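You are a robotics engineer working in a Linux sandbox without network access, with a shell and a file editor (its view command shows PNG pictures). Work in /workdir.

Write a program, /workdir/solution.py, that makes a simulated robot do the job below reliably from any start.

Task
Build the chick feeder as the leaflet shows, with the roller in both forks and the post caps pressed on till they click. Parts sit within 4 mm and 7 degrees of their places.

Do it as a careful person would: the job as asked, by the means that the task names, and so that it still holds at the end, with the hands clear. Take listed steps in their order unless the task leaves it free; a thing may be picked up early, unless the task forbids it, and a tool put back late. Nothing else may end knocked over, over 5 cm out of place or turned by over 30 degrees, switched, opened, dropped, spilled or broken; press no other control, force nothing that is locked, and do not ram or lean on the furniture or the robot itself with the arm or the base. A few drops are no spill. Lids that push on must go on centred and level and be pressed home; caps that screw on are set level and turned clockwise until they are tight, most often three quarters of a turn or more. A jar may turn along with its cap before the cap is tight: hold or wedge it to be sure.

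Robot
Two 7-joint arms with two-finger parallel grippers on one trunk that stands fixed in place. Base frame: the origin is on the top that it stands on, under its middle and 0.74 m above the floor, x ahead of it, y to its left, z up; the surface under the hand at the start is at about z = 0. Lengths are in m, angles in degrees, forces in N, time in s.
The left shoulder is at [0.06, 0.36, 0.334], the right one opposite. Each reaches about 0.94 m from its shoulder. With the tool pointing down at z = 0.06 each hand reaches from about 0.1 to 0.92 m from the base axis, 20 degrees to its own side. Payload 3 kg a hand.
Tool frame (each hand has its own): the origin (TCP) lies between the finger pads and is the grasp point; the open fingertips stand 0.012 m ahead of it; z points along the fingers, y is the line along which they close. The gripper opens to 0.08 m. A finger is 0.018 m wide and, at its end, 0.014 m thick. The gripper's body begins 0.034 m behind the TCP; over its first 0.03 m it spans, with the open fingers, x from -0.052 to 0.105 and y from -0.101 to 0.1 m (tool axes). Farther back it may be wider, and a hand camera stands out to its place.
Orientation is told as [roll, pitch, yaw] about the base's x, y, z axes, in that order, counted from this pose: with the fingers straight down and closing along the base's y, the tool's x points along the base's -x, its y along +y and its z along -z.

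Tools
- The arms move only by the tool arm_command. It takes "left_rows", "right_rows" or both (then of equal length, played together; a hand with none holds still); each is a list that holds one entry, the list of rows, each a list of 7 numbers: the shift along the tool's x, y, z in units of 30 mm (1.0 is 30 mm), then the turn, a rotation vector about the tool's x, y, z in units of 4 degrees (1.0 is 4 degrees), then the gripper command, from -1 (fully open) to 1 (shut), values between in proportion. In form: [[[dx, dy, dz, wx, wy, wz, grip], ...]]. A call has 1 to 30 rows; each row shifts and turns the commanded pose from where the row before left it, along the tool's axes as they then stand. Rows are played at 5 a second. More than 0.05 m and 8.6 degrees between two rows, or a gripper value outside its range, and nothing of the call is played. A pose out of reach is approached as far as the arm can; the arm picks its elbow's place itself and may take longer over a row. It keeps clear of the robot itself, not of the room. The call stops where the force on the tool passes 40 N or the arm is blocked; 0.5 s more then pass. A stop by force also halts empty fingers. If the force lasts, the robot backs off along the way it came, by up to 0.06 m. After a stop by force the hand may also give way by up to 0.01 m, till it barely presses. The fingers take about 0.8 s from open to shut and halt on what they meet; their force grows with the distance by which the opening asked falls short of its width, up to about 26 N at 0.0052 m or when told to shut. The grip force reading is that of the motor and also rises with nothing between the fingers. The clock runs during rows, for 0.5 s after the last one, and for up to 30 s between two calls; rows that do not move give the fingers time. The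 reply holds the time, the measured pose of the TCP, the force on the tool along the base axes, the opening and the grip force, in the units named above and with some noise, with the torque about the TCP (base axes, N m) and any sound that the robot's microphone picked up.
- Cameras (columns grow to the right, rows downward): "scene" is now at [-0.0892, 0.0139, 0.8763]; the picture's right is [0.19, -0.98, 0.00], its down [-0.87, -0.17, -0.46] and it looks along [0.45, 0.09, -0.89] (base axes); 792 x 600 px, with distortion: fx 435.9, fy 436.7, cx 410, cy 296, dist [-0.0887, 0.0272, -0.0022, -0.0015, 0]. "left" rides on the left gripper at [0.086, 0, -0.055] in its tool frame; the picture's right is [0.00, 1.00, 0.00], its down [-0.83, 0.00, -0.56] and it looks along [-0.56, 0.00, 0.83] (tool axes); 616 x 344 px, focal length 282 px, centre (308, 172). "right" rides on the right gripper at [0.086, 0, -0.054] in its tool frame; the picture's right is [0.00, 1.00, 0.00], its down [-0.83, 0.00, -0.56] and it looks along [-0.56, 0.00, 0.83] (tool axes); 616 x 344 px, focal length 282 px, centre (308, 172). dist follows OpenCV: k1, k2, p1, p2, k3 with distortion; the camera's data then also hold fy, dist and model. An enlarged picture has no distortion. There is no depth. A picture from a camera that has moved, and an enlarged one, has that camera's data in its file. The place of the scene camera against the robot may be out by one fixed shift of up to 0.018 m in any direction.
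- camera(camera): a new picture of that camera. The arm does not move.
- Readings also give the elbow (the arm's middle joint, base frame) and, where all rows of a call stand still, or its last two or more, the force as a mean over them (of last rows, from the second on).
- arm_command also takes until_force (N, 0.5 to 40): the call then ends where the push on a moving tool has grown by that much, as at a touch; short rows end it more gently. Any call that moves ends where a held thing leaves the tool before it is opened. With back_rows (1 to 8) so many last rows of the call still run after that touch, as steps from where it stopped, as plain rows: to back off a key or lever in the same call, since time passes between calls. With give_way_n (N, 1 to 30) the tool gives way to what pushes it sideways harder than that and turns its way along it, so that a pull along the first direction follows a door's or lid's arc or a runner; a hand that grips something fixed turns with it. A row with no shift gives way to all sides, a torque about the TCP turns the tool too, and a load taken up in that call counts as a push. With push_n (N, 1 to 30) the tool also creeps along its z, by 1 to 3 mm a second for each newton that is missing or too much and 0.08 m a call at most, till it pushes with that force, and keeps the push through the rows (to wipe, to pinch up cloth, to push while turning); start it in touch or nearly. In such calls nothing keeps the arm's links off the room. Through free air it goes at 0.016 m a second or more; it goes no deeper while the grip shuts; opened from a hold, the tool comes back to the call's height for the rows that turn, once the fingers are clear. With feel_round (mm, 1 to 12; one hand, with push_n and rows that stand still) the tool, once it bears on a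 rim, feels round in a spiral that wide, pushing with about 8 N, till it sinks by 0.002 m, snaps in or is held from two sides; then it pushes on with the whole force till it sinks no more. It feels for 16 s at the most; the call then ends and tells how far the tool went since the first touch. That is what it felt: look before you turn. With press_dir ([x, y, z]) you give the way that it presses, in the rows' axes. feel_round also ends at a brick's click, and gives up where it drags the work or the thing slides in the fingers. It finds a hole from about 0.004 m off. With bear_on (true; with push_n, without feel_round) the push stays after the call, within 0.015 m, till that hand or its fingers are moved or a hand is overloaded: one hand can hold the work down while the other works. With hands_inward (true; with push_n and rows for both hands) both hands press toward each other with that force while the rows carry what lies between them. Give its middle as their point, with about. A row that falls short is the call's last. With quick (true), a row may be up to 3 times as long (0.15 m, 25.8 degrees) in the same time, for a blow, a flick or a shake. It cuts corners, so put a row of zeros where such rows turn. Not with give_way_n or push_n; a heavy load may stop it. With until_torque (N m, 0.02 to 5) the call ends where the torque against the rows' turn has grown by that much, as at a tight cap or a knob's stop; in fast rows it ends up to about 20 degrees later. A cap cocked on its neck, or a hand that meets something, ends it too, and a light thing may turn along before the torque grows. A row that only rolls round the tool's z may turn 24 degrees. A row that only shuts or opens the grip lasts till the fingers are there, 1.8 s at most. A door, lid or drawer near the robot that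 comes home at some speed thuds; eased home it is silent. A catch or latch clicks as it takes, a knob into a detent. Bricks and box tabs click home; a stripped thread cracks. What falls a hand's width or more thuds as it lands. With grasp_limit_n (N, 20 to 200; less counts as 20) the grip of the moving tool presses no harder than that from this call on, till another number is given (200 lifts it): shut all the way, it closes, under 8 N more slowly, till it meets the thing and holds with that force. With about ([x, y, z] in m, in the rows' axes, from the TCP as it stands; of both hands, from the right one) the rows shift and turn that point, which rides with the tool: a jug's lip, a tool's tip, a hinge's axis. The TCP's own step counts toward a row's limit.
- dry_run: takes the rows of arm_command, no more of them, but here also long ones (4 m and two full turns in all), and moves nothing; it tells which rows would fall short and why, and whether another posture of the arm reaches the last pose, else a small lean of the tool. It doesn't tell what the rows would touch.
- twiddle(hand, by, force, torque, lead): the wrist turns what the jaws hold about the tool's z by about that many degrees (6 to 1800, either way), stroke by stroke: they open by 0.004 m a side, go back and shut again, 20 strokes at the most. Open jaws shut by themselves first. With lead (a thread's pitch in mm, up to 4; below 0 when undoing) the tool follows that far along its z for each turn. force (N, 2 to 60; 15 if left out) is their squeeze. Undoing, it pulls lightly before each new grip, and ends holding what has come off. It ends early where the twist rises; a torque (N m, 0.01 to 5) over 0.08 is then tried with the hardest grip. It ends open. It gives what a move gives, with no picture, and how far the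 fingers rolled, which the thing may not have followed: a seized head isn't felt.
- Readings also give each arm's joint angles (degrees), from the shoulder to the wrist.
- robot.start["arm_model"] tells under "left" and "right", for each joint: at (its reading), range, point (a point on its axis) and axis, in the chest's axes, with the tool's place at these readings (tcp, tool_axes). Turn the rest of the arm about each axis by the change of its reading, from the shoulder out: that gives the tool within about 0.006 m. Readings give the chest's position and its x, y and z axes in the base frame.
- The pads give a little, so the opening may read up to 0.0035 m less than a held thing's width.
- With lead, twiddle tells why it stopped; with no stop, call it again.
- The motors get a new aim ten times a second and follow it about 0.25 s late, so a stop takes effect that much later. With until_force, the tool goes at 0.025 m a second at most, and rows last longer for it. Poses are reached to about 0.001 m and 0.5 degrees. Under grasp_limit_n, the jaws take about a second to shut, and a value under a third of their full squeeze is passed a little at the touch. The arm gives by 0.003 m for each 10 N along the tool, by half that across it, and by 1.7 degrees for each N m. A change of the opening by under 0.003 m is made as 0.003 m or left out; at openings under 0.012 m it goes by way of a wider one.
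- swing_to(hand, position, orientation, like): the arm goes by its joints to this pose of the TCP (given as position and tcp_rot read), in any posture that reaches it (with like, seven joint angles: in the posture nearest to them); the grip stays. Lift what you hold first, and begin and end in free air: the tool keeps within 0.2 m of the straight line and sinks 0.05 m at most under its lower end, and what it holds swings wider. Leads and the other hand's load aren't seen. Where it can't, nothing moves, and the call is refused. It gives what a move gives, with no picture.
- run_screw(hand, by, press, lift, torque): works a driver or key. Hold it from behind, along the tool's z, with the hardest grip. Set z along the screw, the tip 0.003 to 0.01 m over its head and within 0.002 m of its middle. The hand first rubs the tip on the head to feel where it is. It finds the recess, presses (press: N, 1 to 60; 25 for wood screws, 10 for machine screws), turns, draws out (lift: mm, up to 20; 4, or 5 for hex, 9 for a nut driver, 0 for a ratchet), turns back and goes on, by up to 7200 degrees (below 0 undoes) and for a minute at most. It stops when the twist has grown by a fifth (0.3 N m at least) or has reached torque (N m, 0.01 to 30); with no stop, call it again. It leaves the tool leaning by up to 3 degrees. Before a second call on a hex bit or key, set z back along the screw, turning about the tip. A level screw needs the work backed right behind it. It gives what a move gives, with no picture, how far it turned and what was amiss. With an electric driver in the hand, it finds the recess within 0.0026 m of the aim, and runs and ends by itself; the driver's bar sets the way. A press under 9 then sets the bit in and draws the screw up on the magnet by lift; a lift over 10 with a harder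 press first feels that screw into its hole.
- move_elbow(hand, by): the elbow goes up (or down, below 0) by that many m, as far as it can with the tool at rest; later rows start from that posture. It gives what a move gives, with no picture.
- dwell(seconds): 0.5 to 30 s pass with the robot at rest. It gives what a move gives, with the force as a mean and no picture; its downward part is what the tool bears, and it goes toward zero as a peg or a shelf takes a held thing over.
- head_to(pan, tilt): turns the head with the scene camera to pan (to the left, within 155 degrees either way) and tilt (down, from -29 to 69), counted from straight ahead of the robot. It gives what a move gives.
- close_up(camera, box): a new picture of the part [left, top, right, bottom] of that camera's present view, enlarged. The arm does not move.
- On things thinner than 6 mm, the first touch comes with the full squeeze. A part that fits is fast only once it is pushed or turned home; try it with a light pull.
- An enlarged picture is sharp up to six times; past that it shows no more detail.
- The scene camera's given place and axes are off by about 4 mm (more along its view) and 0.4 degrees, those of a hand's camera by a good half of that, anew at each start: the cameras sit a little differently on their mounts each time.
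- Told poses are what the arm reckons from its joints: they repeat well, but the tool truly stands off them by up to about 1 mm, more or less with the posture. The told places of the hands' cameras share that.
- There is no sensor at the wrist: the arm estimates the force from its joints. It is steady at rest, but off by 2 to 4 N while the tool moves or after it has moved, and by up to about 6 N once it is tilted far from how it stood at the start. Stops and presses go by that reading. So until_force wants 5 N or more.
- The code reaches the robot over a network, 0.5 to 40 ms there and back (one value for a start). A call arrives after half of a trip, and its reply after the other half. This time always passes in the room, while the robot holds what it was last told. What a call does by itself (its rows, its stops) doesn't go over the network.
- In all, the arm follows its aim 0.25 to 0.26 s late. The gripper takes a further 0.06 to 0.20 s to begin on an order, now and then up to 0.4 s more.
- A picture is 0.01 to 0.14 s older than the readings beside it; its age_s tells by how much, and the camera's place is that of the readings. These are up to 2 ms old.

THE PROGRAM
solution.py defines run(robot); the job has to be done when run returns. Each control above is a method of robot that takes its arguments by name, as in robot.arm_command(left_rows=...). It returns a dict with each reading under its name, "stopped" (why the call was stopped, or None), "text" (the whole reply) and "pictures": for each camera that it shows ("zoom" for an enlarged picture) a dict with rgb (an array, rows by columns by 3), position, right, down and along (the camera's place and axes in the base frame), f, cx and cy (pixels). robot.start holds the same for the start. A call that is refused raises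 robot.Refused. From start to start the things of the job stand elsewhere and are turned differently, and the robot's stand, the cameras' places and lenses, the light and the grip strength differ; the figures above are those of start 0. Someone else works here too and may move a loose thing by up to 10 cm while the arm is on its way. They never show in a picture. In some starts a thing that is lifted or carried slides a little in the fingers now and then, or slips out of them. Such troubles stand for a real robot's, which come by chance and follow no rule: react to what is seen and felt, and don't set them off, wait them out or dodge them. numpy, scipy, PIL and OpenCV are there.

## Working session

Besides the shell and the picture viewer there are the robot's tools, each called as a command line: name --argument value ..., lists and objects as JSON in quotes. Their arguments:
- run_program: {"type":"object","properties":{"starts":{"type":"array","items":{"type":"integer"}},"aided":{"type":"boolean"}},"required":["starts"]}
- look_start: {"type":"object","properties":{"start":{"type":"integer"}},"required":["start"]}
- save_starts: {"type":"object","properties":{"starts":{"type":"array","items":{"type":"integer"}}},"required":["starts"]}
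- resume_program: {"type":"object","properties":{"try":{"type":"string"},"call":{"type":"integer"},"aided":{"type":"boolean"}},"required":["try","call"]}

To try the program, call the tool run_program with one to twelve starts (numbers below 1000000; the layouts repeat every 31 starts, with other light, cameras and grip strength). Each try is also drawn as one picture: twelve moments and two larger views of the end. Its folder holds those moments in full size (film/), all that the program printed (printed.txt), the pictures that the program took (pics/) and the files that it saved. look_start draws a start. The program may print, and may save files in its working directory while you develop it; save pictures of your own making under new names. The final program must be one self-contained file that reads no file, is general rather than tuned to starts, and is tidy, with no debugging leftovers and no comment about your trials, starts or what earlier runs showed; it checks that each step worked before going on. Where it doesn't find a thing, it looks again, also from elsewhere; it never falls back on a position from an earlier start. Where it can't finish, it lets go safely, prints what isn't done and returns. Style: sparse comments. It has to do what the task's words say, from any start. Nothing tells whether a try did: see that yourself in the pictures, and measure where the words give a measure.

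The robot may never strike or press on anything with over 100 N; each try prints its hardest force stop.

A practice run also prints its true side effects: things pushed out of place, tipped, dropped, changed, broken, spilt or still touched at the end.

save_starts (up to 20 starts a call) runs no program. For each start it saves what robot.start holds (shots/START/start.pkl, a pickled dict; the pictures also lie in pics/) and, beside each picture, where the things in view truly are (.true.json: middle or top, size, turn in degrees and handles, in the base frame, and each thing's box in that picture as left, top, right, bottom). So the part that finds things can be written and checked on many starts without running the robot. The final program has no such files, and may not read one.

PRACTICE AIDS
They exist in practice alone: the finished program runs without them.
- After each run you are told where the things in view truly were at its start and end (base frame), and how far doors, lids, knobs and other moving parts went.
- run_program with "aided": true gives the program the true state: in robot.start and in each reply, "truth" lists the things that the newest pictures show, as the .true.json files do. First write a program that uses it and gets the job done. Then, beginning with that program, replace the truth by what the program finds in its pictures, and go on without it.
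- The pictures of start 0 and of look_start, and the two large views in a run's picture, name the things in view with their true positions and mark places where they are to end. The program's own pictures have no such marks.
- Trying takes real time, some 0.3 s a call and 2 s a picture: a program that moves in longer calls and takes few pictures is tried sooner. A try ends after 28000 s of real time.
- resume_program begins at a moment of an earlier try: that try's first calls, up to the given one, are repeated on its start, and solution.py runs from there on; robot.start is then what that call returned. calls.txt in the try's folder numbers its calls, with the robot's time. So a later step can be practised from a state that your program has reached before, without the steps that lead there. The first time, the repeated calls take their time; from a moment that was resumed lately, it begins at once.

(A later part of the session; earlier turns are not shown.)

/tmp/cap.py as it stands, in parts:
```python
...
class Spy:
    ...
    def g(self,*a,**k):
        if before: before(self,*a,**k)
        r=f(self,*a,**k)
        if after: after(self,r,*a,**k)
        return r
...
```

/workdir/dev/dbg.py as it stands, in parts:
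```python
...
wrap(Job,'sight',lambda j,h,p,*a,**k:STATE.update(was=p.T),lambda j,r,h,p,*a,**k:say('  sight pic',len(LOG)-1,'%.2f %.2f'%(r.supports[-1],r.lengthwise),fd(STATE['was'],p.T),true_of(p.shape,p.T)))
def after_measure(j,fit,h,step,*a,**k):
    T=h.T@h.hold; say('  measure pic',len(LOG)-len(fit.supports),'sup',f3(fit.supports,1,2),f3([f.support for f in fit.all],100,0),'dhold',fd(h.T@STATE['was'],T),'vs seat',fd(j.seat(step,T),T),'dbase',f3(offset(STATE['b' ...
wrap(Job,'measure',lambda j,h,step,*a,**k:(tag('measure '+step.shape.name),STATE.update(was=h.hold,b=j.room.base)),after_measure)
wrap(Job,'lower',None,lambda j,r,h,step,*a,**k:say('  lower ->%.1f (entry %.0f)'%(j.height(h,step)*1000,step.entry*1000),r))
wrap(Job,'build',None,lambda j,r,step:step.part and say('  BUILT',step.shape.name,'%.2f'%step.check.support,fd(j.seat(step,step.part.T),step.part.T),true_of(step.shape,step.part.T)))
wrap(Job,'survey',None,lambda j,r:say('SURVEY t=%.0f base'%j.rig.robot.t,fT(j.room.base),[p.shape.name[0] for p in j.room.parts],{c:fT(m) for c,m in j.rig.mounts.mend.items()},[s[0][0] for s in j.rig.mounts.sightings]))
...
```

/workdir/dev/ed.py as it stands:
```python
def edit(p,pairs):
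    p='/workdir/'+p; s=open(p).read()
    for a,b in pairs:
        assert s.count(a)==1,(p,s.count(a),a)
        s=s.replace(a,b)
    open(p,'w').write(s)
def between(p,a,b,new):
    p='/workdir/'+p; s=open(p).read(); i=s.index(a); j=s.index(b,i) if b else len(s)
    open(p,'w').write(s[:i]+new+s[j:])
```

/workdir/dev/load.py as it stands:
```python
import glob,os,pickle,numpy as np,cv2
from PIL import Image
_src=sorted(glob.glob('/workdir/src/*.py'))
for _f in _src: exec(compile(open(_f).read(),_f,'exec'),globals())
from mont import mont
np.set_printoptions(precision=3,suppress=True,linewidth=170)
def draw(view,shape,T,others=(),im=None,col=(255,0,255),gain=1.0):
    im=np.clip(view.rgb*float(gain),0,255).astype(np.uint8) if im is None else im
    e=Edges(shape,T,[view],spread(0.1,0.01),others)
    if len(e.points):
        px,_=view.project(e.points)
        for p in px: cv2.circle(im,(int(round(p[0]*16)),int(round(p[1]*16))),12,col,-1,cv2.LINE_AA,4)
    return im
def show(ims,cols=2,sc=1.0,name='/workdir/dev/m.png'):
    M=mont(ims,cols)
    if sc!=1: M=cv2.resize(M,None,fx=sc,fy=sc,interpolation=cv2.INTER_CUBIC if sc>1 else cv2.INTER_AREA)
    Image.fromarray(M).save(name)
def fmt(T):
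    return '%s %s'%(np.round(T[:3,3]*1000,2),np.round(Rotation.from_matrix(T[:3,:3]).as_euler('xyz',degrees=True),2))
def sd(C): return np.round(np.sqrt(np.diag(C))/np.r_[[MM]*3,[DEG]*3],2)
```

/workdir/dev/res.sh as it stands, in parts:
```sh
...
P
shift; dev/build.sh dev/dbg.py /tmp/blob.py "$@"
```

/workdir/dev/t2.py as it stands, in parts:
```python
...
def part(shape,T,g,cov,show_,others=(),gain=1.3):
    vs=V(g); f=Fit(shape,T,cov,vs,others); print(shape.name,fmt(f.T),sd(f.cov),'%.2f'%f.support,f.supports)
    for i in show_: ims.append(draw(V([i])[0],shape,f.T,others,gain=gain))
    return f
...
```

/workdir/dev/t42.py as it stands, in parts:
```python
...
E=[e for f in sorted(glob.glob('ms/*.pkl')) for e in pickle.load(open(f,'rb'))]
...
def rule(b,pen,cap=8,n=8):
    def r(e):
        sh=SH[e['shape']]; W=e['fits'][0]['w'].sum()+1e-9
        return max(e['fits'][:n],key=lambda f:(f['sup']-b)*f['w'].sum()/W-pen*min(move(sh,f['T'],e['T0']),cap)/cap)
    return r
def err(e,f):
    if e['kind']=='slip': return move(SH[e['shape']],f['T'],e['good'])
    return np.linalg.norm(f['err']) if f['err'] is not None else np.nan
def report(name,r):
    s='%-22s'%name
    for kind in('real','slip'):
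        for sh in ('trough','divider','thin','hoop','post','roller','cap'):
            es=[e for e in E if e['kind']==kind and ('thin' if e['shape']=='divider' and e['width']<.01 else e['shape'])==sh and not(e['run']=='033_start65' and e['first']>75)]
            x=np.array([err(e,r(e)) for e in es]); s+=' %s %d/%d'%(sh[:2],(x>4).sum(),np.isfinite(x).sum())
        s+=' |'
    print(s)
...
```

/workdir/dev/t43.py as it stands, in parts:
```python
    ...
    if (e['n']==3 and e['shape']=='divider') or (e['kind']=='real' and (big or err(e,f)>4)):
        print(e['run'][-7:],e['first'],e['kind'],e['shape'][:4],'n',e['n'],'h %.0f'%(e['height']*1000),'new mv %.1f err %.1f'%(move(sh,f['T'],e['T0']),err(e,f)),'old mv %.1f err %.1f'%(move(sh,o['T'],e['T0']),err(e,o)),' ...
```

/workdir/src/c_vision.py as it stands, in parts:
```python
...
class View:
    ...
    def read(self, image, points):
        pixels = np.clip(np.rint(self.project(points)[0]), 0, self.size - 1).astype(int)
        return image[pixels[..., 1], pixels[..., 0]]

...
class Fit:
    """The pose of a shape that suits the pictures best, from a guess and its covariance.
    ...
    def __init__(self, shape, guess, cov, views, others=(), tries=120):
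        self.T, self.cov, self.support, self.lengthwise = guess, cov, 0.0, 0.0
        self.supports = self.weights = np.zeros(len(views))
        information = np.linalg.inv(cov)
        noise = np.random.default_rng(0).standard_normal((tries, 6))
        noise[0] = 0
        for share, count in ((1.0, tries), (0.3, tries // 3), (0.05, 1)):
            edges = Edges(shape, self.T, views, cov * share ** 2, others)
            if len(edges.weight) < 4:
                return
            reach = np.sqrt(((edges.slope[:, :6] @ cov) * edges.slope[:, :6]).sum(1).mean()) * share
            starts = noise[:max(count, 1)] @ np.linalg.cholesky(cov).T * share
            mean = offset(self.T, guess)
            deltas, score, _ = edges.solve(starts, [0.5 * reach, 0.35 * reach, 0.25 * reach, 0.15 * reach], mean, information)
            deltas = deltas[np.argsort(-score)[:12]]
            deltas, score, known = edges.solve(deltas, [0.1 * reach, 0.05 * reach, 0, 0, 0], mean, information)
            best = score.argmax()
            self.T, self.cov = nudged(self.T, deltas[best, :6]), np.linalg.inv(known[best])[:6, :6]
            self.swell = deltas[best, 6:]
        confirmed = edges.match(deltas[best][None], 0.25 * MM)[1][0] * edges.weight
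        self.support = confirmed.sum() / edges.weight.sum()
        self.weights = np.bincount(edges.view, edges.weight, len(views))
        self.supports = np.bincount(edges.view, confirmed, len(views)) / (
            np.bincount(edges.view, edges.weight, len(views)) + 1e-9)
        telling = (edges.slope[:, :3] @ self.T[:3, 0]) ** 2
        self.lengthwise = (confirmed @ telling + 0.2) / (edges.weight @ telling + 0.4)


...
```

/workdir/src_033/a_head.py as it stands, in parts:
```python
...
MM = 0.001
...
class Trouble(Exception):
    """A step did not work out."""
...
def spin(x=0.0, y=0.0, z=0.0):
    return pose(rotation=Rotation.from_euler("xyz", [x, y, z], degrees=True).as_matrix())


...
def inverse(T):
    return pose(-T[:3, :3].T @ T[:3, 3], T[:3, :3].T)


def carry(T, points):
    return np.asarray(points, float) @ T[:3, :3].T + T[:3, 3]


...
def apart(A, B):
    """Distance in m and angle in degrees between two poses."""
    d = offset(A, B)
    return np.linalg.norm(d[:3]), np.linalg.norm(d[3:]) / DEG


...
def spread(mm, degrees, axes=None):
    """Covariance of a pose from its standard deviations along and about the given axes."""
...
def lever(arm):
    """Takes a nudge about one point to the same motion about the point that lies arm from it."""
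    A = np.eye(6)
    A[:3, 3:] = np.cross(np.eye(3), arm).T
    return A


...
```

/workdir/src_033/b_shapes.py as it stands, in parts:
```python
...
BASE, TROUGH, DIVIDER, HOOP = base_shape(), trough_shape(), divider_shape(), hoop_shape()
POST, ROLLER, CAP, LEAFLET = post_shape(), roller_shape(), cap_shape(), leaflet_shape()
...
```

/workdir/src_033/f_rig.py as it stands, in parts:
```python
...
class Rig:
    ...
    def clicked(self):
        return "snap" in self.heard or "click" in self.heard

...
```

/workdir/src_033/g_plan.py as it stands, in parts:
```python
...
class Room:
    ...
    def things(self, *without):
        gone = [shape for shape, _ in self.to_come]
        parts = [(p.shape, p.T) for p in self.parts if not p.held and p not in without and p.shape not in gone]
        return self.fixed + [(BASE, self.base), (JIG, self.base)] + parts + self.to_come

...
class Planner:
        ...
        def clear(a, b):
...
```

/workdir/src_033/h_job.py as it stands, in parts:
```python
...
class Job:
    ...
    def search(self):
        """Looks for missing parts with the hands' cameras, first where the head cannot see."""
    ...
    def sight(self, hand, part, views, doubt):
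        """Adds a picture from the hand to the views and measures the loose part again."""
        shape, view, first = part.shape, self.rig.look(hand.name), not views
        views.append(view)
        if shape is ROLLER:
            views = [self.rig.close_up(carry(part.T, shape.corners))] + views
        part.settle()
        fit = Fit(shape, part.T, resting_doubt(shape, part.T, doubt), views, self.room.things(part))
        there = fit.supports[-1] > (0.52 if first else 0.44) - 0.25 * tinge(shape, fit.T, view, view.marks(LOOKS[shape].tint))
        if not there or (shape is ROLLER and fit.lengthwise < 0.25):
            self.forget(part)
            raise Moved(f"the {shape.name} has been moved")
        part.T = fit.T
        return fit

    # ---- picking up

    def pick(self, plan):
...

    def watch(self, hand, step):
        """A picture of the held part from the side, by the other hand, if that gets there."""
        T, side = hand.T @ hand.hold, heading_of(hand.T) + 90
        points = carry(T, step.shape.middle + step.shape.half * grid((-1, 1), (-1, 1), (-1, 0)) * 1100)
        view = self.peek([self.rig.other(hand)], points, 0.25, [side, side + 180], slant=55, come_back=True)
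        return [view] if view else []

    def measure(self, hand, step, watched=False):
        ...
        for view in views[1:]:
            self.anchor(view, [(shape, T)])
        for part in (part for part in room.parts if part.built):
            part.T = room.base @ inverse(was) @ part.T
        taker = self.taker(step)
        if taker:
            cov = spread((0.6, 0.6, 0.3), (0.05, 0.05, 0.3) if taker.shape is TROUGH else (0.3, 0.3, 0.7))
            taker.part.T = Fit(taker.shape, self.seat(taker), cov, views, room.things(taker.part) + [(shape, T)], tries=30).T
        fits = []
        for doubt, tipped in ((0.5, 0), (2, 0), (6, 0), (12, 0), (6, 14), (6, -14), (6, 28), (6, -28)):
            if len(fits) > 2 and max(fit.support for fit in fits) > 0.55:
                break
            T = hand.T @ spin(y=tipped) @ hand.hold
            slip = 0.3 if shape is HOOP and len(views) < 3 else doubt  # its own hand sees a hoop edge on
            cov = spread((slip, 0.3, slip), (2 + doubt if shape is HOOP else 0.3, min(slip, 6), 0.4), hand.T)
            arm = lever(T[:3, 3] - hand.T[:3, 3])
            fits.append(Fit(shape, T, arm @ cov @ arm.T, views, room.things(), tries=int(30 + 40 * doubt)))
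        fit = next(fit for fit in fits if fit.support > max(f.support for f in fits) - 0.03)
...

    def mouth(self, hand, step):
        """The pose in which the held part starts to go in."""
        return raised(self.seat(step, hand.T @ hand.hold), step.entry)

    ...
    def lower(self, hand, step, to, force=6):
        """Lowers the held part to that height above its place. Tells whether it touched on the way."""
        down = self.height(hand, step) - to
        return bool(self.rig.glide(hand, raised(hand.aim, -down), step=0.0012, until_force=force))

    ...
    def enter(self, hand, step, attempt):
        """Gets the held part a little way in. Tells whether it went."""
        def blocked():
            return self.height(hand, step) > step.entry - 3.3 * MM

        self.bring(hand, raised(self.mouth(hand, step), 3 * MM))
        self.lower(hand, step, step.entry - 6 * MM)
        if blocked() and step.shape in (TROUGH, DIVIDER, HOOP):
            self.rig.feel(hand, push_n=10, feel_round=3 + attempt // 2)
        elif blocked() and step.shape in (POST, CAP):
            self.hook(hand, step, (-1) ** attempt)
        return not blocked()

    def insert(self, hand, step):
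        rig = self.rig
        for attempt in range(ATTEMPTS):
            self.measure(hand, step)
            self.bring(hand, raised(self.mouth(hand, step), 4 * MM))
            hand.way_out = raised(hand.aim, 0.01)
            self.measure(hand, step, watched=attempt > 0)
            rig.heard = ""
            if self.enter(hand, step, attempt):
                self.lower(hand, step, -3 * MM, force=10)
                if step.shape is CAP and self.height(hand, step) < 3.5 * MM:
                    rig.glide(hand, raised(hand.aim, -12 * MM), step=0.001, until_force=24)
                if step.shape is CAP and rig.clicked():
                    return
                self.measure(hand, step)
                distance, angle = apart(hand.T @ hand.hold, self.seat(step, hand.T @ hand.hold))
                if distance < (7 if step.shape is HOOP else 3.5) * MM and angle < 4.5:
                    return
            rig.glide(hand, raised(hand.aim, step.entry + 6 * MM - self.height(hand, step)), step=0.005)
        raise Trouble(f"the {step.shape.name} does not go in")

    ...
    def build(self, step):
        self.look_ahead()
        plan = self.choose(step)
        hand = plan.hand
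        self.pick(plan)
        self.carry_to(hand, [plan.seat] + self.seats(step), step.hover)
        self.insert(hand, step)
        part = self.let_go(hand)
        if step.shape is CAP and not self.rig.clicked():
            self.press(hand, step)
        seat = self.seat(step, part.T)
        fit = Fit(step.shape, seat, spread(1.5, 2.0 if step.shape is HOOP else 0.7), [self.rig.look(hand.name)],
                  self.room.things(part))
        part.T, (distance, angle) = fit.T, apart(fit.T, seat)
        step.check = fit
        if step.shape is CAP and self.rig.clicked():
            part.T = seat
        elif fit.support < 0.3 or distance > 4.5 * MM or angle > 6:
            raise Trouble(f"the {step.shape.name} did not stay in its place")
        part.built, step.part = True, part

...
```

```bash
cd /workdir/dev; cat > t44.py <<'EOF'
from t42 import *
import t42
t42.E[:]=[e for e in E if not(e['width']<.01 and e['n']<3)]
def old2(th,mg,n0=3):
    def r(e):
        fits=[]
        for f in e['fits']:
            if len(fits)>=n0 and max(g['sup'] for g in fits)>th: break
            fits.append(f)
        return next(f for f in fits if f['sup']>max(g['sup'] for g in fits)-mg)
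    return r
for th in(.55,.62,.7,1):
    for mg in(.02,.03,.05): report('th %.2f mg %.2f'%(th,mg),old2(th,mg))
report('4 first',old2(.55,.03,4))
report('new',rule(.4,.07))
for e in E:
    f=old2(1,.03)(e)
    if e['kind']=='slip' and err(e,f)>4: print(e['run'],e['first'],e['shape'],e['n'],'h %.0f'%(e['height']*1000),'slip %.0f %.0f'%(e['slip'][0]*1000,e['slip'][1]),'err %.1f'%err(e,f),' '.join('%d(%.0f)'%(g['sup']*100,err(e,g)) for g in e['fits']))
EOF
python3 t44.py
```

```text
th 0.55 mg 0.02        tr 0/87 di 0/0 th 0/12 ho 0/3 po 0/168 ro 2/81 ca 0/108 | tr 0/41 di 0/0 th 0/4 ho 2/2 po 12/74 ro 3/26 ca 1/57 |
th 0.55 mg 0.03        tr 0/87 di 0/0 th 0/12 ho 0/3 po 0/168 ro 2/81 ca 0/108 | tr 0/41 di 0/0 th 0/4 ho 2/2 po 12/74 ro 3/26 ca 1/57 |
th 0.55 mg 0.05        tr 0/87 di 0/0 th 0/12 ho 0/3 po 0/168 ro 2/81 ca 0/108 | tr 0/41 di 0/0 th 0/4 ho 2/2 po 14/74 ro 5/26 ca 1/57 |
th 0.62 mg 0.02        tr 0/87 di 0/0 th 0/12 ho 0/3 po 0/168 ro 3/81 ca 0/108 | tr 0/41 di 0/0 th 0/4 ho 2/2 po 5/74 ro 3/26 ca 1/57 |
th 0.62 mg 0.03        tr 0/87 di 0/0 th 0/12 ho 0/3 po 0/168 ro 2/81 ca 0/108 | tr 0/41 di 0/0 th 0/4 ho 2/2 po 5/74 ro 3/26 ca 1/57 |
th 0.62 mg 0.05        tr 0/87 di 0/0 th 0/12 ho 0/3 po 0/168 ro 2/81 ca 0/108 | tr 0/41 di 0/0 th 0/4 ho 2/2 po 8/74 ro 5/26 ca 1/57 |
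th 0.70 mg 0.02        tr 0/87 di 0/0 th 0/12 ho 0/3 po 0/168 ro 3/81 ca 1/108 | tr 0/41 di 0/0 th 0/4 ho 1/2 po 5/74 ro 3/26 ca 1/57 |
th 0.70 mg 0.03        tr 0/87 di 0/0 th 0/12 ho 0/3 po 0/168 ro 2/81 ca 0/108 | tr 0/41 di 0/0 th 0/4 ho 1/2 po 5/74 ro 3/26 ca 1/57 |
th 0.70 mg 0.05        tr 0/87 di 0/0 th 0/12 ho 0/3 po 0/168 ro 2/81 ca 0/108 | tr 0/41 di 0/0 th 0/4 ho 1/2 po 7/74 ro 5/26 ca 1/57 |
th 1.00 mg 0.02        tr 0/87 di 0/0 th 0/12 ho 0/3 po 0/168 ro 3/81 ca 1/108 | tr 0/41 di 0/0 th 0/4 ho 1/2 po 5/74 ro 3/26 ca 0/57 |
th 1.00 mg 0.03        tr 0/87 di 0/0 th 0/12 ho 0/3 po 0/168 ro 2/81 ca 0/108 | tr 0/41 di 0/0 th 0/4 ho 1/2 po 5/74 ro 3/26 ca 0/57 |
th 1.00 mg 0.05        tr 0/87 di 0/0 th 0/12 ho 0/3 po 0/168 ro 2/81 ca 0/108 | tr 0/41 di 0/0 th 0/4 ho 1/2 po 7/74 ro 5/26 ca 0/57 |
4 first                tr 0/87 di 0/0 th 0/12 ho 0/3 po 0/168 ro 2/81 ca 0/108 | tr 0/41 di 0/0 th 0/4 ho 2/2 po 8/74 ro 3/26 ca 1/57 |
new                    tr 0/87 di 0/0 th 0/12 ho 0/3 po 1/168 ro 2/81 ca 0/108 | tr 0/41 di 0/0 th 0/4 ho 1/2 po 4/74 ro 2/26 ca 0/57 |
029_start11 128 roller 2 h 137 slip 7 1 err 14.4 40(11) 60(14) 59(15) 59(15) 59(15) 60(14) 28(33) 20(60)
029_start18 136 roller 2 h 40 slip 8 -0 err 8.2 36(8) 68(8) 69(6) 43(16) 60(6) 69(5) 27(64) 17(77)
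029_start21 117 post 2 h 28 slip 17 -15 err 5.4 29(38) 30(37) 45(5) 48(5) 45(13) 35(44) 50(6) 35(88)
032_start23 117 post 2 h 28 slip 17 -5 err 19.0 35(20) 48(20) 52(19) 51(19) 52(18) 41(10) 46(15) 37(63)
032_start25 115 post 2 h 28 slip 19 -10 err 4.6 24(31) 25(29) 72(5) 68(1) 61(3) 33(54) 70(12) 33(71)
032_start27 138 roller 2 h 138 slip 5 4 err 5.0 52(15) 68(5) 70(0) 69(0) 40(40) 68(0) 35(109) 33(44)
033_start64 117 post 2 h 28 slip 17 18 err 18.8 22(45) 30(39) 55(19) 52(8) 21(64) 55(19) 24(87) 57(17)
033_start66 116 hoop 3 h 26 slip 10 18 err 7.8 33(35) 34(29) 39(23) 43(31) 42(23) 58(8) 31(60) 43(9)
033_start69 107 post 2 h 28 slip 20 -0 err 17.9 51(19) 51(19) 51(19) 51(19) 56(18) 54(14) 40(42) 35(30)
```

```bash
cd /workdir; grep -B3 "Dropped" runs/0[23]*/log.txt | cut -c1-230; grep -n "" runs/033_start82/calls.txt | sed -n '404,410p' | cut -c1-260
```

```text
runs/027_start3/log.txt-  #400 t=459 arm_c r {'until_force': 7} [169.2 181.5 22.3] F [0.3, 0.4, 0.1] w 0.0446  
runs/027_start3/log.txt-  sight pic 149 0.92 0.73 [0.13 -0.01 -0.64][-0.01 0.03 0.02] err[-0.7 -0.6 1.2] tilt 1
runs/027_start3/log.txt-  #405 t=463 arm_c r {} [169.3 181.7 51.2] F [1.5, -1.9, -0.1] w 0.0 stopped in row 5 (right hand): the held thing left the tool; the commanded pose is now the measured  
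runs/027_start3/log.txt:  !! Dropped the roller slipped out of the fingers
--
runs/027_start7/log.txt-  #297 t=336 arm_c l {'until_force': 7} [375.8 530.3 135.9] F [0.6, -0.8, 1.3] w 0.0439  
runs/027_start7/log.txt-  sight pic 104 0.58 0.72 [0.10 0.11 -0.09][0.01 -0.04 0.13] err[0.7 0.1 -1.4] tilt 0
runs/027_start7/log.txt-  #302 t=340 arm_c l {} [376.0 530.1 172.0] F [-0.3, -0.7, 0.0] w 0.0 stopped in row 1 (left hand): the held thing left the tool; the commanded pose is now the measured o 
runs/027_start7/log.txt:  !! Dropped the post slipped out of the fingers
--
runs/032_start25/log.txt-  #364 t=458 arm_c l {'until_force': 7} [374.0 504.5 137.8] F [1.0, -0.4, 1.7] w 0.0439  
runs/032_start25/log.txt-  sight pic 122 0.70 0.72 [-0.03 -0.07 0.07][-0.03 0.01 -0.03] err[-1.1 -0.4 -0.4] tilt 0
runs/032_start25/log.txt-  #368 t=462 arm_c l {} [374.2 504.3 222.3] F [0.5, -0.6, -1.3] w 0.0 stopped in row 3 (left hand): the held thing left the tool; the commanded pose is now the measured o 
runs/032_start25/log.txt:  !! Dropped the post slipped out of the fingers
--
runs/033_start82/log.txt-  #404 t=515 arm_c r {'until_force': 7} [374.9 404.8 137.6] F [-0.2, -1.7, -1.0] w 0.044  
runs/033_start82/log.txt-  sight pic 142 0.70 0.75 [0.30 -0.46 0.50][0.02 -0.13 -0.23] err[0.4 -0.5 -0.5] tilt 0
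runs/033_start82/log.txt-  #409 t=520 arm_c r {} [375.1 404.4 167.1] F [2.2, 0.5, -1.8] w 0.0 stopped in row 5 (right hand): the held thing left the tool; the commanded pose is now the measured  
runs/033_start82/log.txt:  !! Dropped the post slipped out of the fingers
404:404 515.1 s arm_command
405:405 515.1 s camera
406:406 516.1 s arm_command
407:407 516.9 s arm_command
408:408 518.2 s arm_command
409:409 519.8 s arm_command
410:410 521.1 s arm_command
```

```bash
cd /workdir; python3 - <<'EOF'
import sys; sys.path.insert(0,'dev')
from ed import *
edit('src/c_vision.py',[("        self.weights = np.bincount(edges.view, edges.weight, len(views))\n",""),
("self.supports = self.weights = np","self.supports = np"),("            self.swell = deltas[best, 6:]\n","")])
s=open('src/h_job.py').read()
a=s.index("        fits = []\n        for doubt, tipped in"); b=s.index("    def mouth(")
s=s[:a]+'''        fit = self.in_fingers(hand, views)
        if fit.support < 0.35:
            raise Trouble(f"the {shape.name} cannot be made out in the fingers")
        hand.hold = inverse(hand.T) @ fit.T

    def in_fingers(self, hand, views):
        """The best fit of the held part, which may have slid or tipped."""
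        shape, fits = hand.part.shape, []
        edge_on = hand.width < 0.01 and len(views) < 3  # only a view from the side tells how a thin part has slid
        for doubt, tipped in ((0.5, 0), (2, 0), (6, 0), (12, 0), (6, 14), (6, -14), (6, 28), (6, -28)):
            if len(fits) > 2 and (edge_on or max(fit.support for fit in fits) > 0.62):
                break
            T, slip = hand.T @ spin(y=tipped) @ hand.hold, 0.3 if edge_on else doubt
            cov = spread((slip, 0.3, slip), (2 + doubt if shape is HOOP else 0.3, min(slip, 6), 0.4), hand.T)
            arm = lever(T[:3, 3] - hand.T[:3, 3])
            fits.append(Fit(shape, T, arm @ cov @ arm.T, views, self.room.things(), tries=int(30 + 40 * doubt)))
        return next(fit for fit in fits if fit.support > max(f.support for f in fits) - 0.03)

'''+s[b:]
s=s.replace("        step.check = fit\n","")
open('src/h_job.py','w').write(s)
edit('dev/dbg.py',[("def after_measure(j,fit,h,step,*a,**k):\n    T=h.T@h.hold;","FITS=[]\nwrap(Fit,'__init__',None,lambda f,r,*a,**k:(FITS.append(f),len(FITS)>20 and FITS.pop(0)))\nwrap(Job,'in_fingers',lambda *a:FITS.clear(),lambda j,r,*a:STATE.update(fit=r,fits=list(FITS)))\ndef after_measure(j,_,h,step,*a,**k):\n    fit=STATE['fit']; T=h.T@h.hold;"),
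("for f in fit.all]","for f in STATE['fits']]"),("step.check.support","FITS[-1].support")])
EOF
grep -n "rests" src/*.py; grep -n "" runs/033_start82/log.txt | cut -c1-200 | sed -n '18,75p' | grep -v "sight\|arm_c r {'until_force': [87]"
```

```text
src/d_find.py:26:    def __init__(self, tint, core, *rests):
src/d_find.py:27:        self.tint, self.rests = tint, rests
src/d_find.py:105:def find(shape, view, allowed, others=(), most=1, rests=None):
src/d_find.py:108:    for rest in rests or LOOKS[shape].rests[:1]:
src/g_plan.py:218:            rest = spin(z=heading + turned) @ LOOKS[part.shape].rests[0]
src/h_job.py:448:        part.rest = LOOKS[part.shape].rests[0]
src/h_job.py:530:        """Lowers what the hand still holds until it rests on something, and lets go."""
18:  BUILT trough 0.81 [-0.40 1.80 2.86][1.48 0.00 -0.19] err[0.2 0.2 -0.9] tilt 2
19:#62 t=112 PICK divider left cost 0.9 tool [0.0 0.0 52.0][0.0 -0.0 -90.0] part [279.6 -149.8 4.0][0.0 0.0 90.0]
23:  #76 t=128 arm_c l {'until_force': 7} [280.4 -150.4 54.9] F [1.7, -0.2, -0.9] w 0.0232  
25:  held [4.8] hold vs nominal [-0.14 0.01 -0.18][-0.02 -0.00 0.02]
26:  measure pic 29 sup [0.81 0.00] [69 81 83] dhold [1.04 0.31 0.75][0.08 0.30 0.02] vs seat [0.40 1.11 81.13][1.33 0.08 0.22] dbase [0.01 0.48 0.02] err[1.3 1.1 0.7] tilt 2
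27:  #84 t=136 arm_c l {'until_force': 8} [384.5 67.5 126.1] F [1.5, 0.9, 0.4] w 0.0048  
28:  measure pic 31 sup [0.81 0.00] [81 81 71] dhold [0.16 -0.02 -0.02][-0.01 -0.11 0.09] vs seat [0.43 0.93 42.07][0.11 -0.31 -0.06] dbase [-0.07 -0.27 -0.16] err[2.1 -0.2 0.0] tilt 1
29:  #90 t=141 arm_c l {'until_force': 6} [384.5 66.3 115.5] F [2.0, 0.2, 0.6] w 0.0048  
30:  lower ->30.5 (entry 37) False
31:  enter 0 True -6.5
32:  #91 t=147 arm_c l {'until_force': 10} [384.7 66.6 87.5] F [3.7, 1.1, -0.1] w 0.0048 stopped in row 28 (left hand): the force on the tool changed by as much as was asked; the commanded  
33:  lower ->2.5 (entry 37) True
34:  measure pic 33 sup [0.82 0.00] [82 80 82] dhold [-0.02 -0.02 0.01][0.01 0.02 -0.01] vs seat [0.22 0.25 2.84][0.11 0.22 0.12] dbase [0.18 0.19 -0.14] err[2.1 -0.1 -0.6] tilt 0
35:  BUILT divider 0.76 [-0.20 -0.47 1.09][0.06 -0.38 -0.93] err[1.4 0.2 -2.4] tilt 2
36:#96 t=150 PICK divider left cost 0.9 tool [0.0 0.0 52.0][0.0 -0.0 90.0] part [279.3 -199.6 4.0][0.0 0.0 -90.0]
40:  #105 t=159 arm_c l {'until_force': 7} [280.7 -199.6 54.8] F [1.5, -0.3, 0.5] w 0.0227  
42:  held [4.8] hold vs nominal [0.26 -0.02 -0.07][0.02 0.18 0.13]
43:  measure pic 40 sup [0.83 0.00] [68 83 82] dhold [1.24 0.21 0.88][0.05 0.23 0.06] vs seat [1.34 0.13 78.25][0.07 0.23 0.24] dbase [-0.28 -0.23 0.09] err[1.8 -0.2 0.4] tilt 0
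44:  #115 t=170 arm_c l {'until_force': 8} [385.0 114.7 126.3] F [1.8, -0.1, -0.2] w 0.0048  
45:  measure pic 42 sup [0.81 0.00] [81 81 81] dhold [0.14 0.16 -0.01][0.05 -0.08 0.08] vs seat [-0.71 0.37 41.41][0.09 0.15 0.53] dbase [0.15 0.11 -0.05] err[1.4 0.0 -0.8] tilt 0
46:  #119 t=174 arm_c l {'until_force': 6} [385.8 114.6 115.8] F [2.0, 0.1, 1.4] w 0.0048  
47:  lower ->30.9 (entry 37) False
48:  enter 0 True -6.1
49:  #120 t=180 arm_c l {'until_force': 10} [386.2 114.7 88.9] F [0.4, -0.7, 0.8] w 0.0048 stopped in row 27 (left hand): the force on the tool changed by as much as was asked; the commanded  
50:  lower ->4.0 (entry 37) True
51:  measure pic 44 sup [0.81 0.00] [80 81 83] dhold [-0.35 0.03 -0.12][0.02 0.32 0.12] vs seat [0.48 0.09 3.69][0.17 0.47 -0.68] dbase [-0.08 0.26 -0.11] err[1.4 0.1 -0.3] tilt 0
52:  measure pic 46 sup [0.79 0.00] [79 79 76] dhold [0.22 0.15 0.02][0.07 -0.13 0.03] vs seat [0.26 0.20 42.99][0.22 0.34 -0.79] dbase [-0.00 -0.25 -0.01] err[1.3 -0.0 -0.2] tilt 0
53:  watch 1 t=193
54:  measure pic 48 sup [0.73 0.00 0.52] [61 62 63] dhold [-1.18 0.03 0.18][0.09 0.58 0.03] vs seat [-0.55 0.56 39.80][0.36 0.44 0.58] dbase [0.18 -0.11 0.07] err[0.8 -0.1 -0.4] tilt 1
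55:  #136 t=197 arm_c l {'until_force': 6} [385.0 114.4 117.2] F [1.1, -0.3, -1.5] w 0.0048  
56:  lower ->31.4 (entry 37) False
57:  enter 1 True -5.6
58:  #137 t=203 arm_c l {'until_force': 10} [385.9 114.7 89.3] F [-1.6, -1.6, 0.7] w 0.0048 stopped in row 27 (left hand): the force on the tool changed by as much as was asked; the commanded  
59:  lower ->3.5 (entry 37) True
60:  measure pic 51 sup [0.83 0.00] [83 83 83] dhold [0.01 -0.01 0.08][0.00 0.06 0.00] vs seat [0.29 0.35 4.05][-0.16 0.07 0.06] dbase [-0.01 0.37 0.04] err[0.8 1.0 -0.6] tilt 1
61:  measure pic 53 sup [0.77 0.00] [77 72 72] dhold [0.73 -0.06 0.06][-0.02 -0.46 0.01] vs seat [0.32 0.85 42.53][-0.15 -0.48 -0.09] dbase [-0.19 -0.24 0.07] err[1.7 0.3 0.5] tilt 1
62:  watch 1 t=216
63:  measure pic 55 sup [0.78 0.00 0.54] [64 65 65] dhold [-0.66 -0.04 0.36][-0.06 0.09 0.05] vs seat [-0.16 0.04 41.20][-0.22 -0.07 -0.06] dbase [0.13 -0.01 0.03] err[1.3 0.7 0.5] tilt 1
64:  #152 t=220 arm_c l {'until_force': 6} [385.8 114.5 117.9] F [0.4, 0.1, -0.1] w 0.0048  
65:  lower ->32.1 (entry 37) False
66:  enter 2 True -4.9
67:  #153 t=226 arm_c l {'until_force': 10} [386.0 114.6 89.1] F [1.7, 0.8, 1.0] w 0.0048 stopped in row 28 (left hand): the force on the tool changed by as much as was asked; the commanded  
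68:  lower ->3.3 (entry 37) True
69:  measure pic 58 sup [0.78 0.00] [77 78 81] dhold [-0.24 -0.00 -0.11][0.00 0.29 -0.02] vs seat [0.30 0.28 4.08][-0.23 0.31 0.05] dbase [-0.25 0.07 -0.06] err[0.5 -0.2 0.5] tilt 0
70:  measure pic 60 sup [0.83 0.00] [83 84 77] dhold [0.66 -0.00 0.03][0.00 -0.42 0.01] vs seat [0.02 0.09 43.83][-0.25 -0.22 -0.03] dbase [0.08 -0.17 -0.01] err[0.9 0.2 -0.2] tilt 1
71:  watch 1 t=238
72:  measure pic 62 sup [0.79 0.00 0.58] [67 69 69] dhold [-0.42 -0.03 0.11][-0.01 0.14 0.02] vs seat [0.45 0.35 39.78][-0.22 -0.07 0.13] dbase [0.21 -0.09 0.04] err[0.9 0.1 0.8] tilt 1
73:  #165 t=240 arm_c l {'until_force': 6} [386.4 115.1 116.5] F [1.5, 0.6, -0.3] w 0.0048  
74:  lower ->31.1 (entry 37) False
75:  enter 3 True -5.9
```

```bash
cd /workdir; sed -n '2,18p' runs/033_start82/log.txt | cut -c1-200; grep -h BUILT runs/029*/log.txt runs/03[23]*/log.txt | python3 -c "
import sys,re,numpy as np,collections
D=collections.defaultdict(list)
for l in sys.stdin:
    m=re.findall(r'\[([^\]]*)\]',l); D[l.split()[1]].append([float(l.split()[2])]+[float(x) for g in m[:2] for x in g.split()])
np.set_printoptions(precision=2,suppress=True,linewidth=150)
for k,v in D.items():
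    v=np.array(v); print(k,len(v)); print('  min',v.min(0)); print('  max',v.max(0)); print('  2%',np.percentile(v,4,axis=0),'98%',np.percentile(v,96,axis=0))
"
```

```text
SURVEY t=74 base [385.3 90.0 38.1][0.0 -0.0 89.9] ['t', 'd', 'd', 'h', 'h', 'h', 'h', 'h', 'p', 'p', 'r', 'c', 'c'] {'left': '[0.9 1.2 1.4][0.0 0.2 -0.0]', 'right': '[0.8 1.2 2.5][0.1 0.1 0.0]', 'scen
#30 t=74 PICK trough right cost 2.9 tool [0.0 0.0 27.9][0.0 15.0 180.0] part [134.9 87.3 0.0][0.0 0.0 -75.5]
  sight pic 15 0.83 0.83 [-0.23 -0.03 -0.13][0.03 -0.01 -0.02] err[0.7 0.2 -0.1] tilt 0
  sight pic 16 0.80 0.84 [-0.04 0.10 -0.01][0.05 0.05 0.03] err[0.7 0.3 -0.1] tilt 0
  #39 t=89 arm_c r {'until_force': 7} [133.9 87.6 28.0] F [1.2, -0.8, 1.0] w 0.0741  
  sight pic 17 0.76 0.82 [0.05 0.06 -0.06][0.12 0.01 0.02] err[0.7 0.3 -0.2] tilt 0
  held [55.9] hold vs nominal [0.20 0.05 0.15][-0.05 -0.21 -0.18]
  measure pic 18 sup [0.79 0.72] [76 76 76] dhold [-0.11 -0.11 -0.34][-0.27 -0.10 0.06] vs seat [-1.01 -0.26 94.30][-0.28 -0.30 -0.05] dbase [0.00 0.00 0.00] err[0.2 -0.2 -0.6] tilt 0
  #48 t=101 arm_c r {'until_force': 8} [385.4 90.9 70.5] F [1.6, -0.2, -2.5] w 0.0559  
  measure pic 20 sup [0.80 0.75] [78 78 78] dhold [0.14 0.02 0.19][0.14 -0.08 -0.13] vs seat [-0.06 0.21 11.24][0.17 -0.09 -0.05] dbase [0.15 -0.00 0.06] err[0.4 0.2 -0.6] tilt 0
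  #56 t=107 arm_c r {'until_force': 6} [385.9 91.0 62.7] F [1.2, -0.3, 0.3] w 0.0559 stopped in row 8 (right hand): the force on the tool changed by as much as was asked; the commanded  
  lower ->3.3 (entry 7) True
  enter 0 True -3.7
  #57 t=109 arm_c r {'until_force': 10} [385.8 91.1 62.5] F [1.4, 1.0, 1.5] w 0.0559 stopped in row 5 (right hand): the force on the tool changed by as much as was asked; the commanded  
  lower ->3.1 (entry 7) True
  measure pic 22 sup [0.81 0.84] [82 81 81] dhold [0.07 0.59 -0.23][1.16 0.04 -0.22] vs seat [0.24 1.57 2.87][1.43 -0.05 -0.27] dbase [0.17 -0.11 0.04] err[0.8 -0.0 -0.9] tilt 2
  BUILT trough 0.81 [-0.40 1.80 2.86][1.48 0.00 -0.19] err[0.2 0.2 -0.9] tilt 2
trough 29
  min [ 0.71 -0.87 -0.85 -1.36 -0.26 -0.34 -0.38]
  max [0.86 0.6  1.8  2.86 1.48 0.47 0.4 ]
  2% [ 0.73 -0.66 -0.8  -1.18 -0.24 -0.31 -0.36] 98% [ 0.86  0.49  1.17 -0.34  0.16  0.37  0.29]
divider 57
  min [ 0.47 -0.96 -1.24 -1.42 -0.43 -0.56 -0.93]
  max [0.79 0.97 1.23 1.09 0.29 0.7  0.67]
  2% [ 0.49 -0.87 -0.87 -1.03 -0.27 -0.47 -0.49] 98% [0.76 0.83 0.95 0.52 0.25 0.53 0.62]
hoop 140
  min [ 0.59 -1.43 -2.25 -1.51 -3.27 -2.07 -1.26]
  max [0.78 1.   2.17 1.4  2.48 2.03 1.24]
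  2% [ 0.65 -1.06 -1.41 -1.29 -2.3  -0.96 -0.65] 98% [0.76 0.64 1.75 0.56 1.9  1.24 1.  ]
post 56
  min [ 0.58 -0.57 -1.01 -1.92 -0.79 -0.19 -0.3 ]
  max [0.81 0.71 0.79 0.02 0.49 0.43 0.8 ]
  2% [ 0.63 -0.5  -0.73 -1.82 -0.7  -0.14 -0.23] 98% [ 0.79  0.56  0.58 -0.2   0.34  0.2   0.54]
roller 27
  min [ 0.74 -0.74 -0.57 -0.46 -0.19 -0.01 -0.33]
  max [0.88 0.91 0.59 1.12 0.41 0.01 0.36]
  2% [ 0.74 -0.46 -0.39 -0.45 -0.17 -0.01 -0.28] 98% [0.87 0.81 0.55 0.61 0.28 0.01 0.16]
cap 53
  min [0.71 0.   0.   0.   0.   0.   0.  ]
  max [0.9 0.  0.  0.  0.  0.  0. ]
  2% [0.75 0.   0.   0.   0.   0.   0.  ] 98% [0.89 0.   0.   0.   0.   0.   0.  ]
```

```bash
cd /workdir; for e in 7 37 22 24 36 8; do echo "entry $e:"; grep -h -B1 "  enter" runs/02[479]*/log.txt runs/03[23]*/log.txt >/dev/null; cat runs/02[479]*/log.txt runs/03[23]*/log.txt | grep -v "arm_c" | grep -B1 "^  enter" | grep -A1 "(entry $e)" | grep -v "^--" | paste - - | awk -v e=$e '{gsub("->","",$2); k=sprintf("%d %s => %s %d",$2-e-0.5,$5,$8,$9-0.5); c[k]++} END{for(k in c) print "   ",k,"x",c[k]}' | sort -n; done
```

```text
entry 7:
    -7 False => True -7 x 16
    -6 False => True -6 x 23
    -5 False => True -5 x 2
    -4 True => True -4 x 2
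    -1 True => True -7 x 1
    -1 True => True -8 x 2
    0 True => True -7 x 2
    0 True => True -9 x 1
entry 37:
    -7 False => True -7 x 10
    -6 False => True -6 x 79
    -5 False => True -5 x 17
    -4 False => True -4 x 1
    -4 True => True -4 x 2
    -3 True => True -38 x 1
    -3 True => True -5 x 1
    -2 True => True -35 x 1
    -2 True => True -38 x 7
    -2 True => True -6 x 1
    -1 True => True -37 x 3
    -1 True => True -38 x 2
    -1 True => True -5 x 1
    0 True => False -1 x 1
    0 True => True -5 x 1
    2 True => False -3 x 1
    2 True => True -4 x 1
    3 True => False 0 x 1
entry 22:
    -7 False => True -7 x 17
    -6 False => True -6 x 173
    -5 False => True -5 x 41
    -4 False => True -4 x 1
    -3 True => False -3 x 1
    -2 True => False -2 x 5
    -2 True => True -5 x 1
    -2 True => True -6 x 1
    -1 True => False -1 x 17
    -1 True => True -23 x 1
    -1 True => True -24 x 3
    0 True => False 0 x 10
    0 True => True -22 x 2
    1 True => False 1 x 9
    2 True => False 2 x 1
entry 24:
    -7 False => True -7 x 6
    -6 False => True -6 x 68
    -5 False => True -5 x 13
    0 True => True -5 x 1
entry 36:
    -7 False => True -7 x 9
    -6 False => True -6 x 25
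    -5 False => True -5 x 7
entry 8:
    -7 False => True -7 x 2
    -6 False => True -6 x 15
    -5 False => True -5 x 3
    -2 False => True -6 x 2
    -2 True => True -5 x 1
    -2 True => True -6 x 12
    -2 True => True -7 x 7
    -1 True => False -1 x 2
    -1 True => False -2 x 2
    -1 True => True -5 x 11
    -1 True => True -6 x 16
    -1 True => True -7 x 1
    0 True => True -4 x 4
    0 True => True -5 x 3
    0 True => True -6 x 1
```

```bash
cd /workdir; cat runs/02[79]*/log.txt runs/03[23]*/log.txt | grep -v arm_c | python3 -c "
import sys,re,numpy as np,collections
D=collections.defaultdict(list); last=None; H=dict(trough=120,divider=25,hoop=43,post=13,roller=153,cap=17)
for l in sys.stdin:
    if 'measure pic' in l: last=l
    if 'BUILT' in l and 'cap' not in l:
        m=re.search(r'vs seat \[([^\]]*)\]\[([^\]]*)\]',last); v=[float(x) for g in (m[1],m[2]) for x in g.split()]; k=l.split()[1]
        D[k].append([np.linalg.norm(v[:3]),np.linalg.norm(v[3:]),v[2]+H[k]*abs(v[3] if k in('trough','roller') else v[4])*np.pi/180])
np.set_printoptions(precision=1,suppress=True,linewidth=150)
for k,v in D.items():
    v=np.sort(np.array(v),axis=0); print(k,len(v),'dist',v[-6:,0],'angle',v[-6:,1],'proud',v[-6:,2])
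"
```

```text
trough 39 dist [1.1 1.2 1.2 1.3 1.3 3.3] angle [0.4 0.4 0.4 0.4 0.5 1.5] proud [-0.1 -0.1 -0.1  0.   0.1  5.9]
divider 77 dist [2.6 2.7 2.9 3.  3.  3.5] angle [1.9 2.  2.2 2.2 2.2 2.5] proud [1.5 2.2 2.3 2.5 2.6 2.9]
hoop 190 dist [3.1 3.4 3.4 5.4 5.7 6.2] angle [1.5 1.6 1.7 1.7 1.8 2.7] proud [3.  3.1 3.5 5.5 5.7 6.3]
post 76 dist [1.3 1.3 1.5 1.5 1.7 2.4] angle [0.7 0.7 0.8 0.8 0.9 1. ] proud [0.4 0.8 0.9 1.1 1.2 1.4]
roller 36 dist [2.2 2.2 2.2 2.2 2.7 2.7] angle [0.6 0.6 0.6 0.7 0.7 0.7] proud [2.8 2.8 2.8 2.9 3.  3.1]
```

```bash
cd /workdir; python3 - <<'EOF'
import sys; sys.path.insert(0,'dev')
from ed import *
edit('src/h_job.py',[
('''        self.lower(hand, step, step.entry - 6 * MM)
        if blocked() and step.shape in (TROUGH, DIVIDER, HOOP):
''','''        if self.lower(hand, step, step.entry - 6 * MM) and step.shape in (TROUGH, DIVIDER, HOOP):
'''),
('''                distance, angle = apart(hand.T @ hand.hold, self.seat(step, hand.T @ hand.hold))
                if distance < (7 if step.shape is HOOP else 3.5) * MM and angle < 4.5:
''','''                if self.seated(step, hand.T @ hand.hold, 7 if step.shape is HOOP else 4):
'''),
('''    def watch(self, hand, step):''','''    def seated(self, step, T, mm):
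        """Whether the part at T is within that many mm of its place, with no corner standing higher than that."""
        seat, corners = self.seat(step, T), step.shape.corners
        distance, angle = apart(T, seat)
        return max(distance, *(carry(T, corners) - carry(seat, corners))[:, 2]) < mm * MM and angle < 5.5

    def watch(self, hand, step):'''),
('''        part.T, (distance, angle) = fit.T, apart(fit.T, seat)
        if step.shape is CAP and self.rig.clicked():
            part.T = seat
        elif fit.support < 0.3 or distance > 4.5 * MM or angle > 6:
''','''        part.T = fit.T
        if step.shape is CAP and self.rig.clicked():
            part.T = seat
        elif fit.support < 0.3 or not self.seated(step, fit.T, 4):
''')])
EOF
dev/build.sh dev/dbg.py
```

```text
(no output)
```

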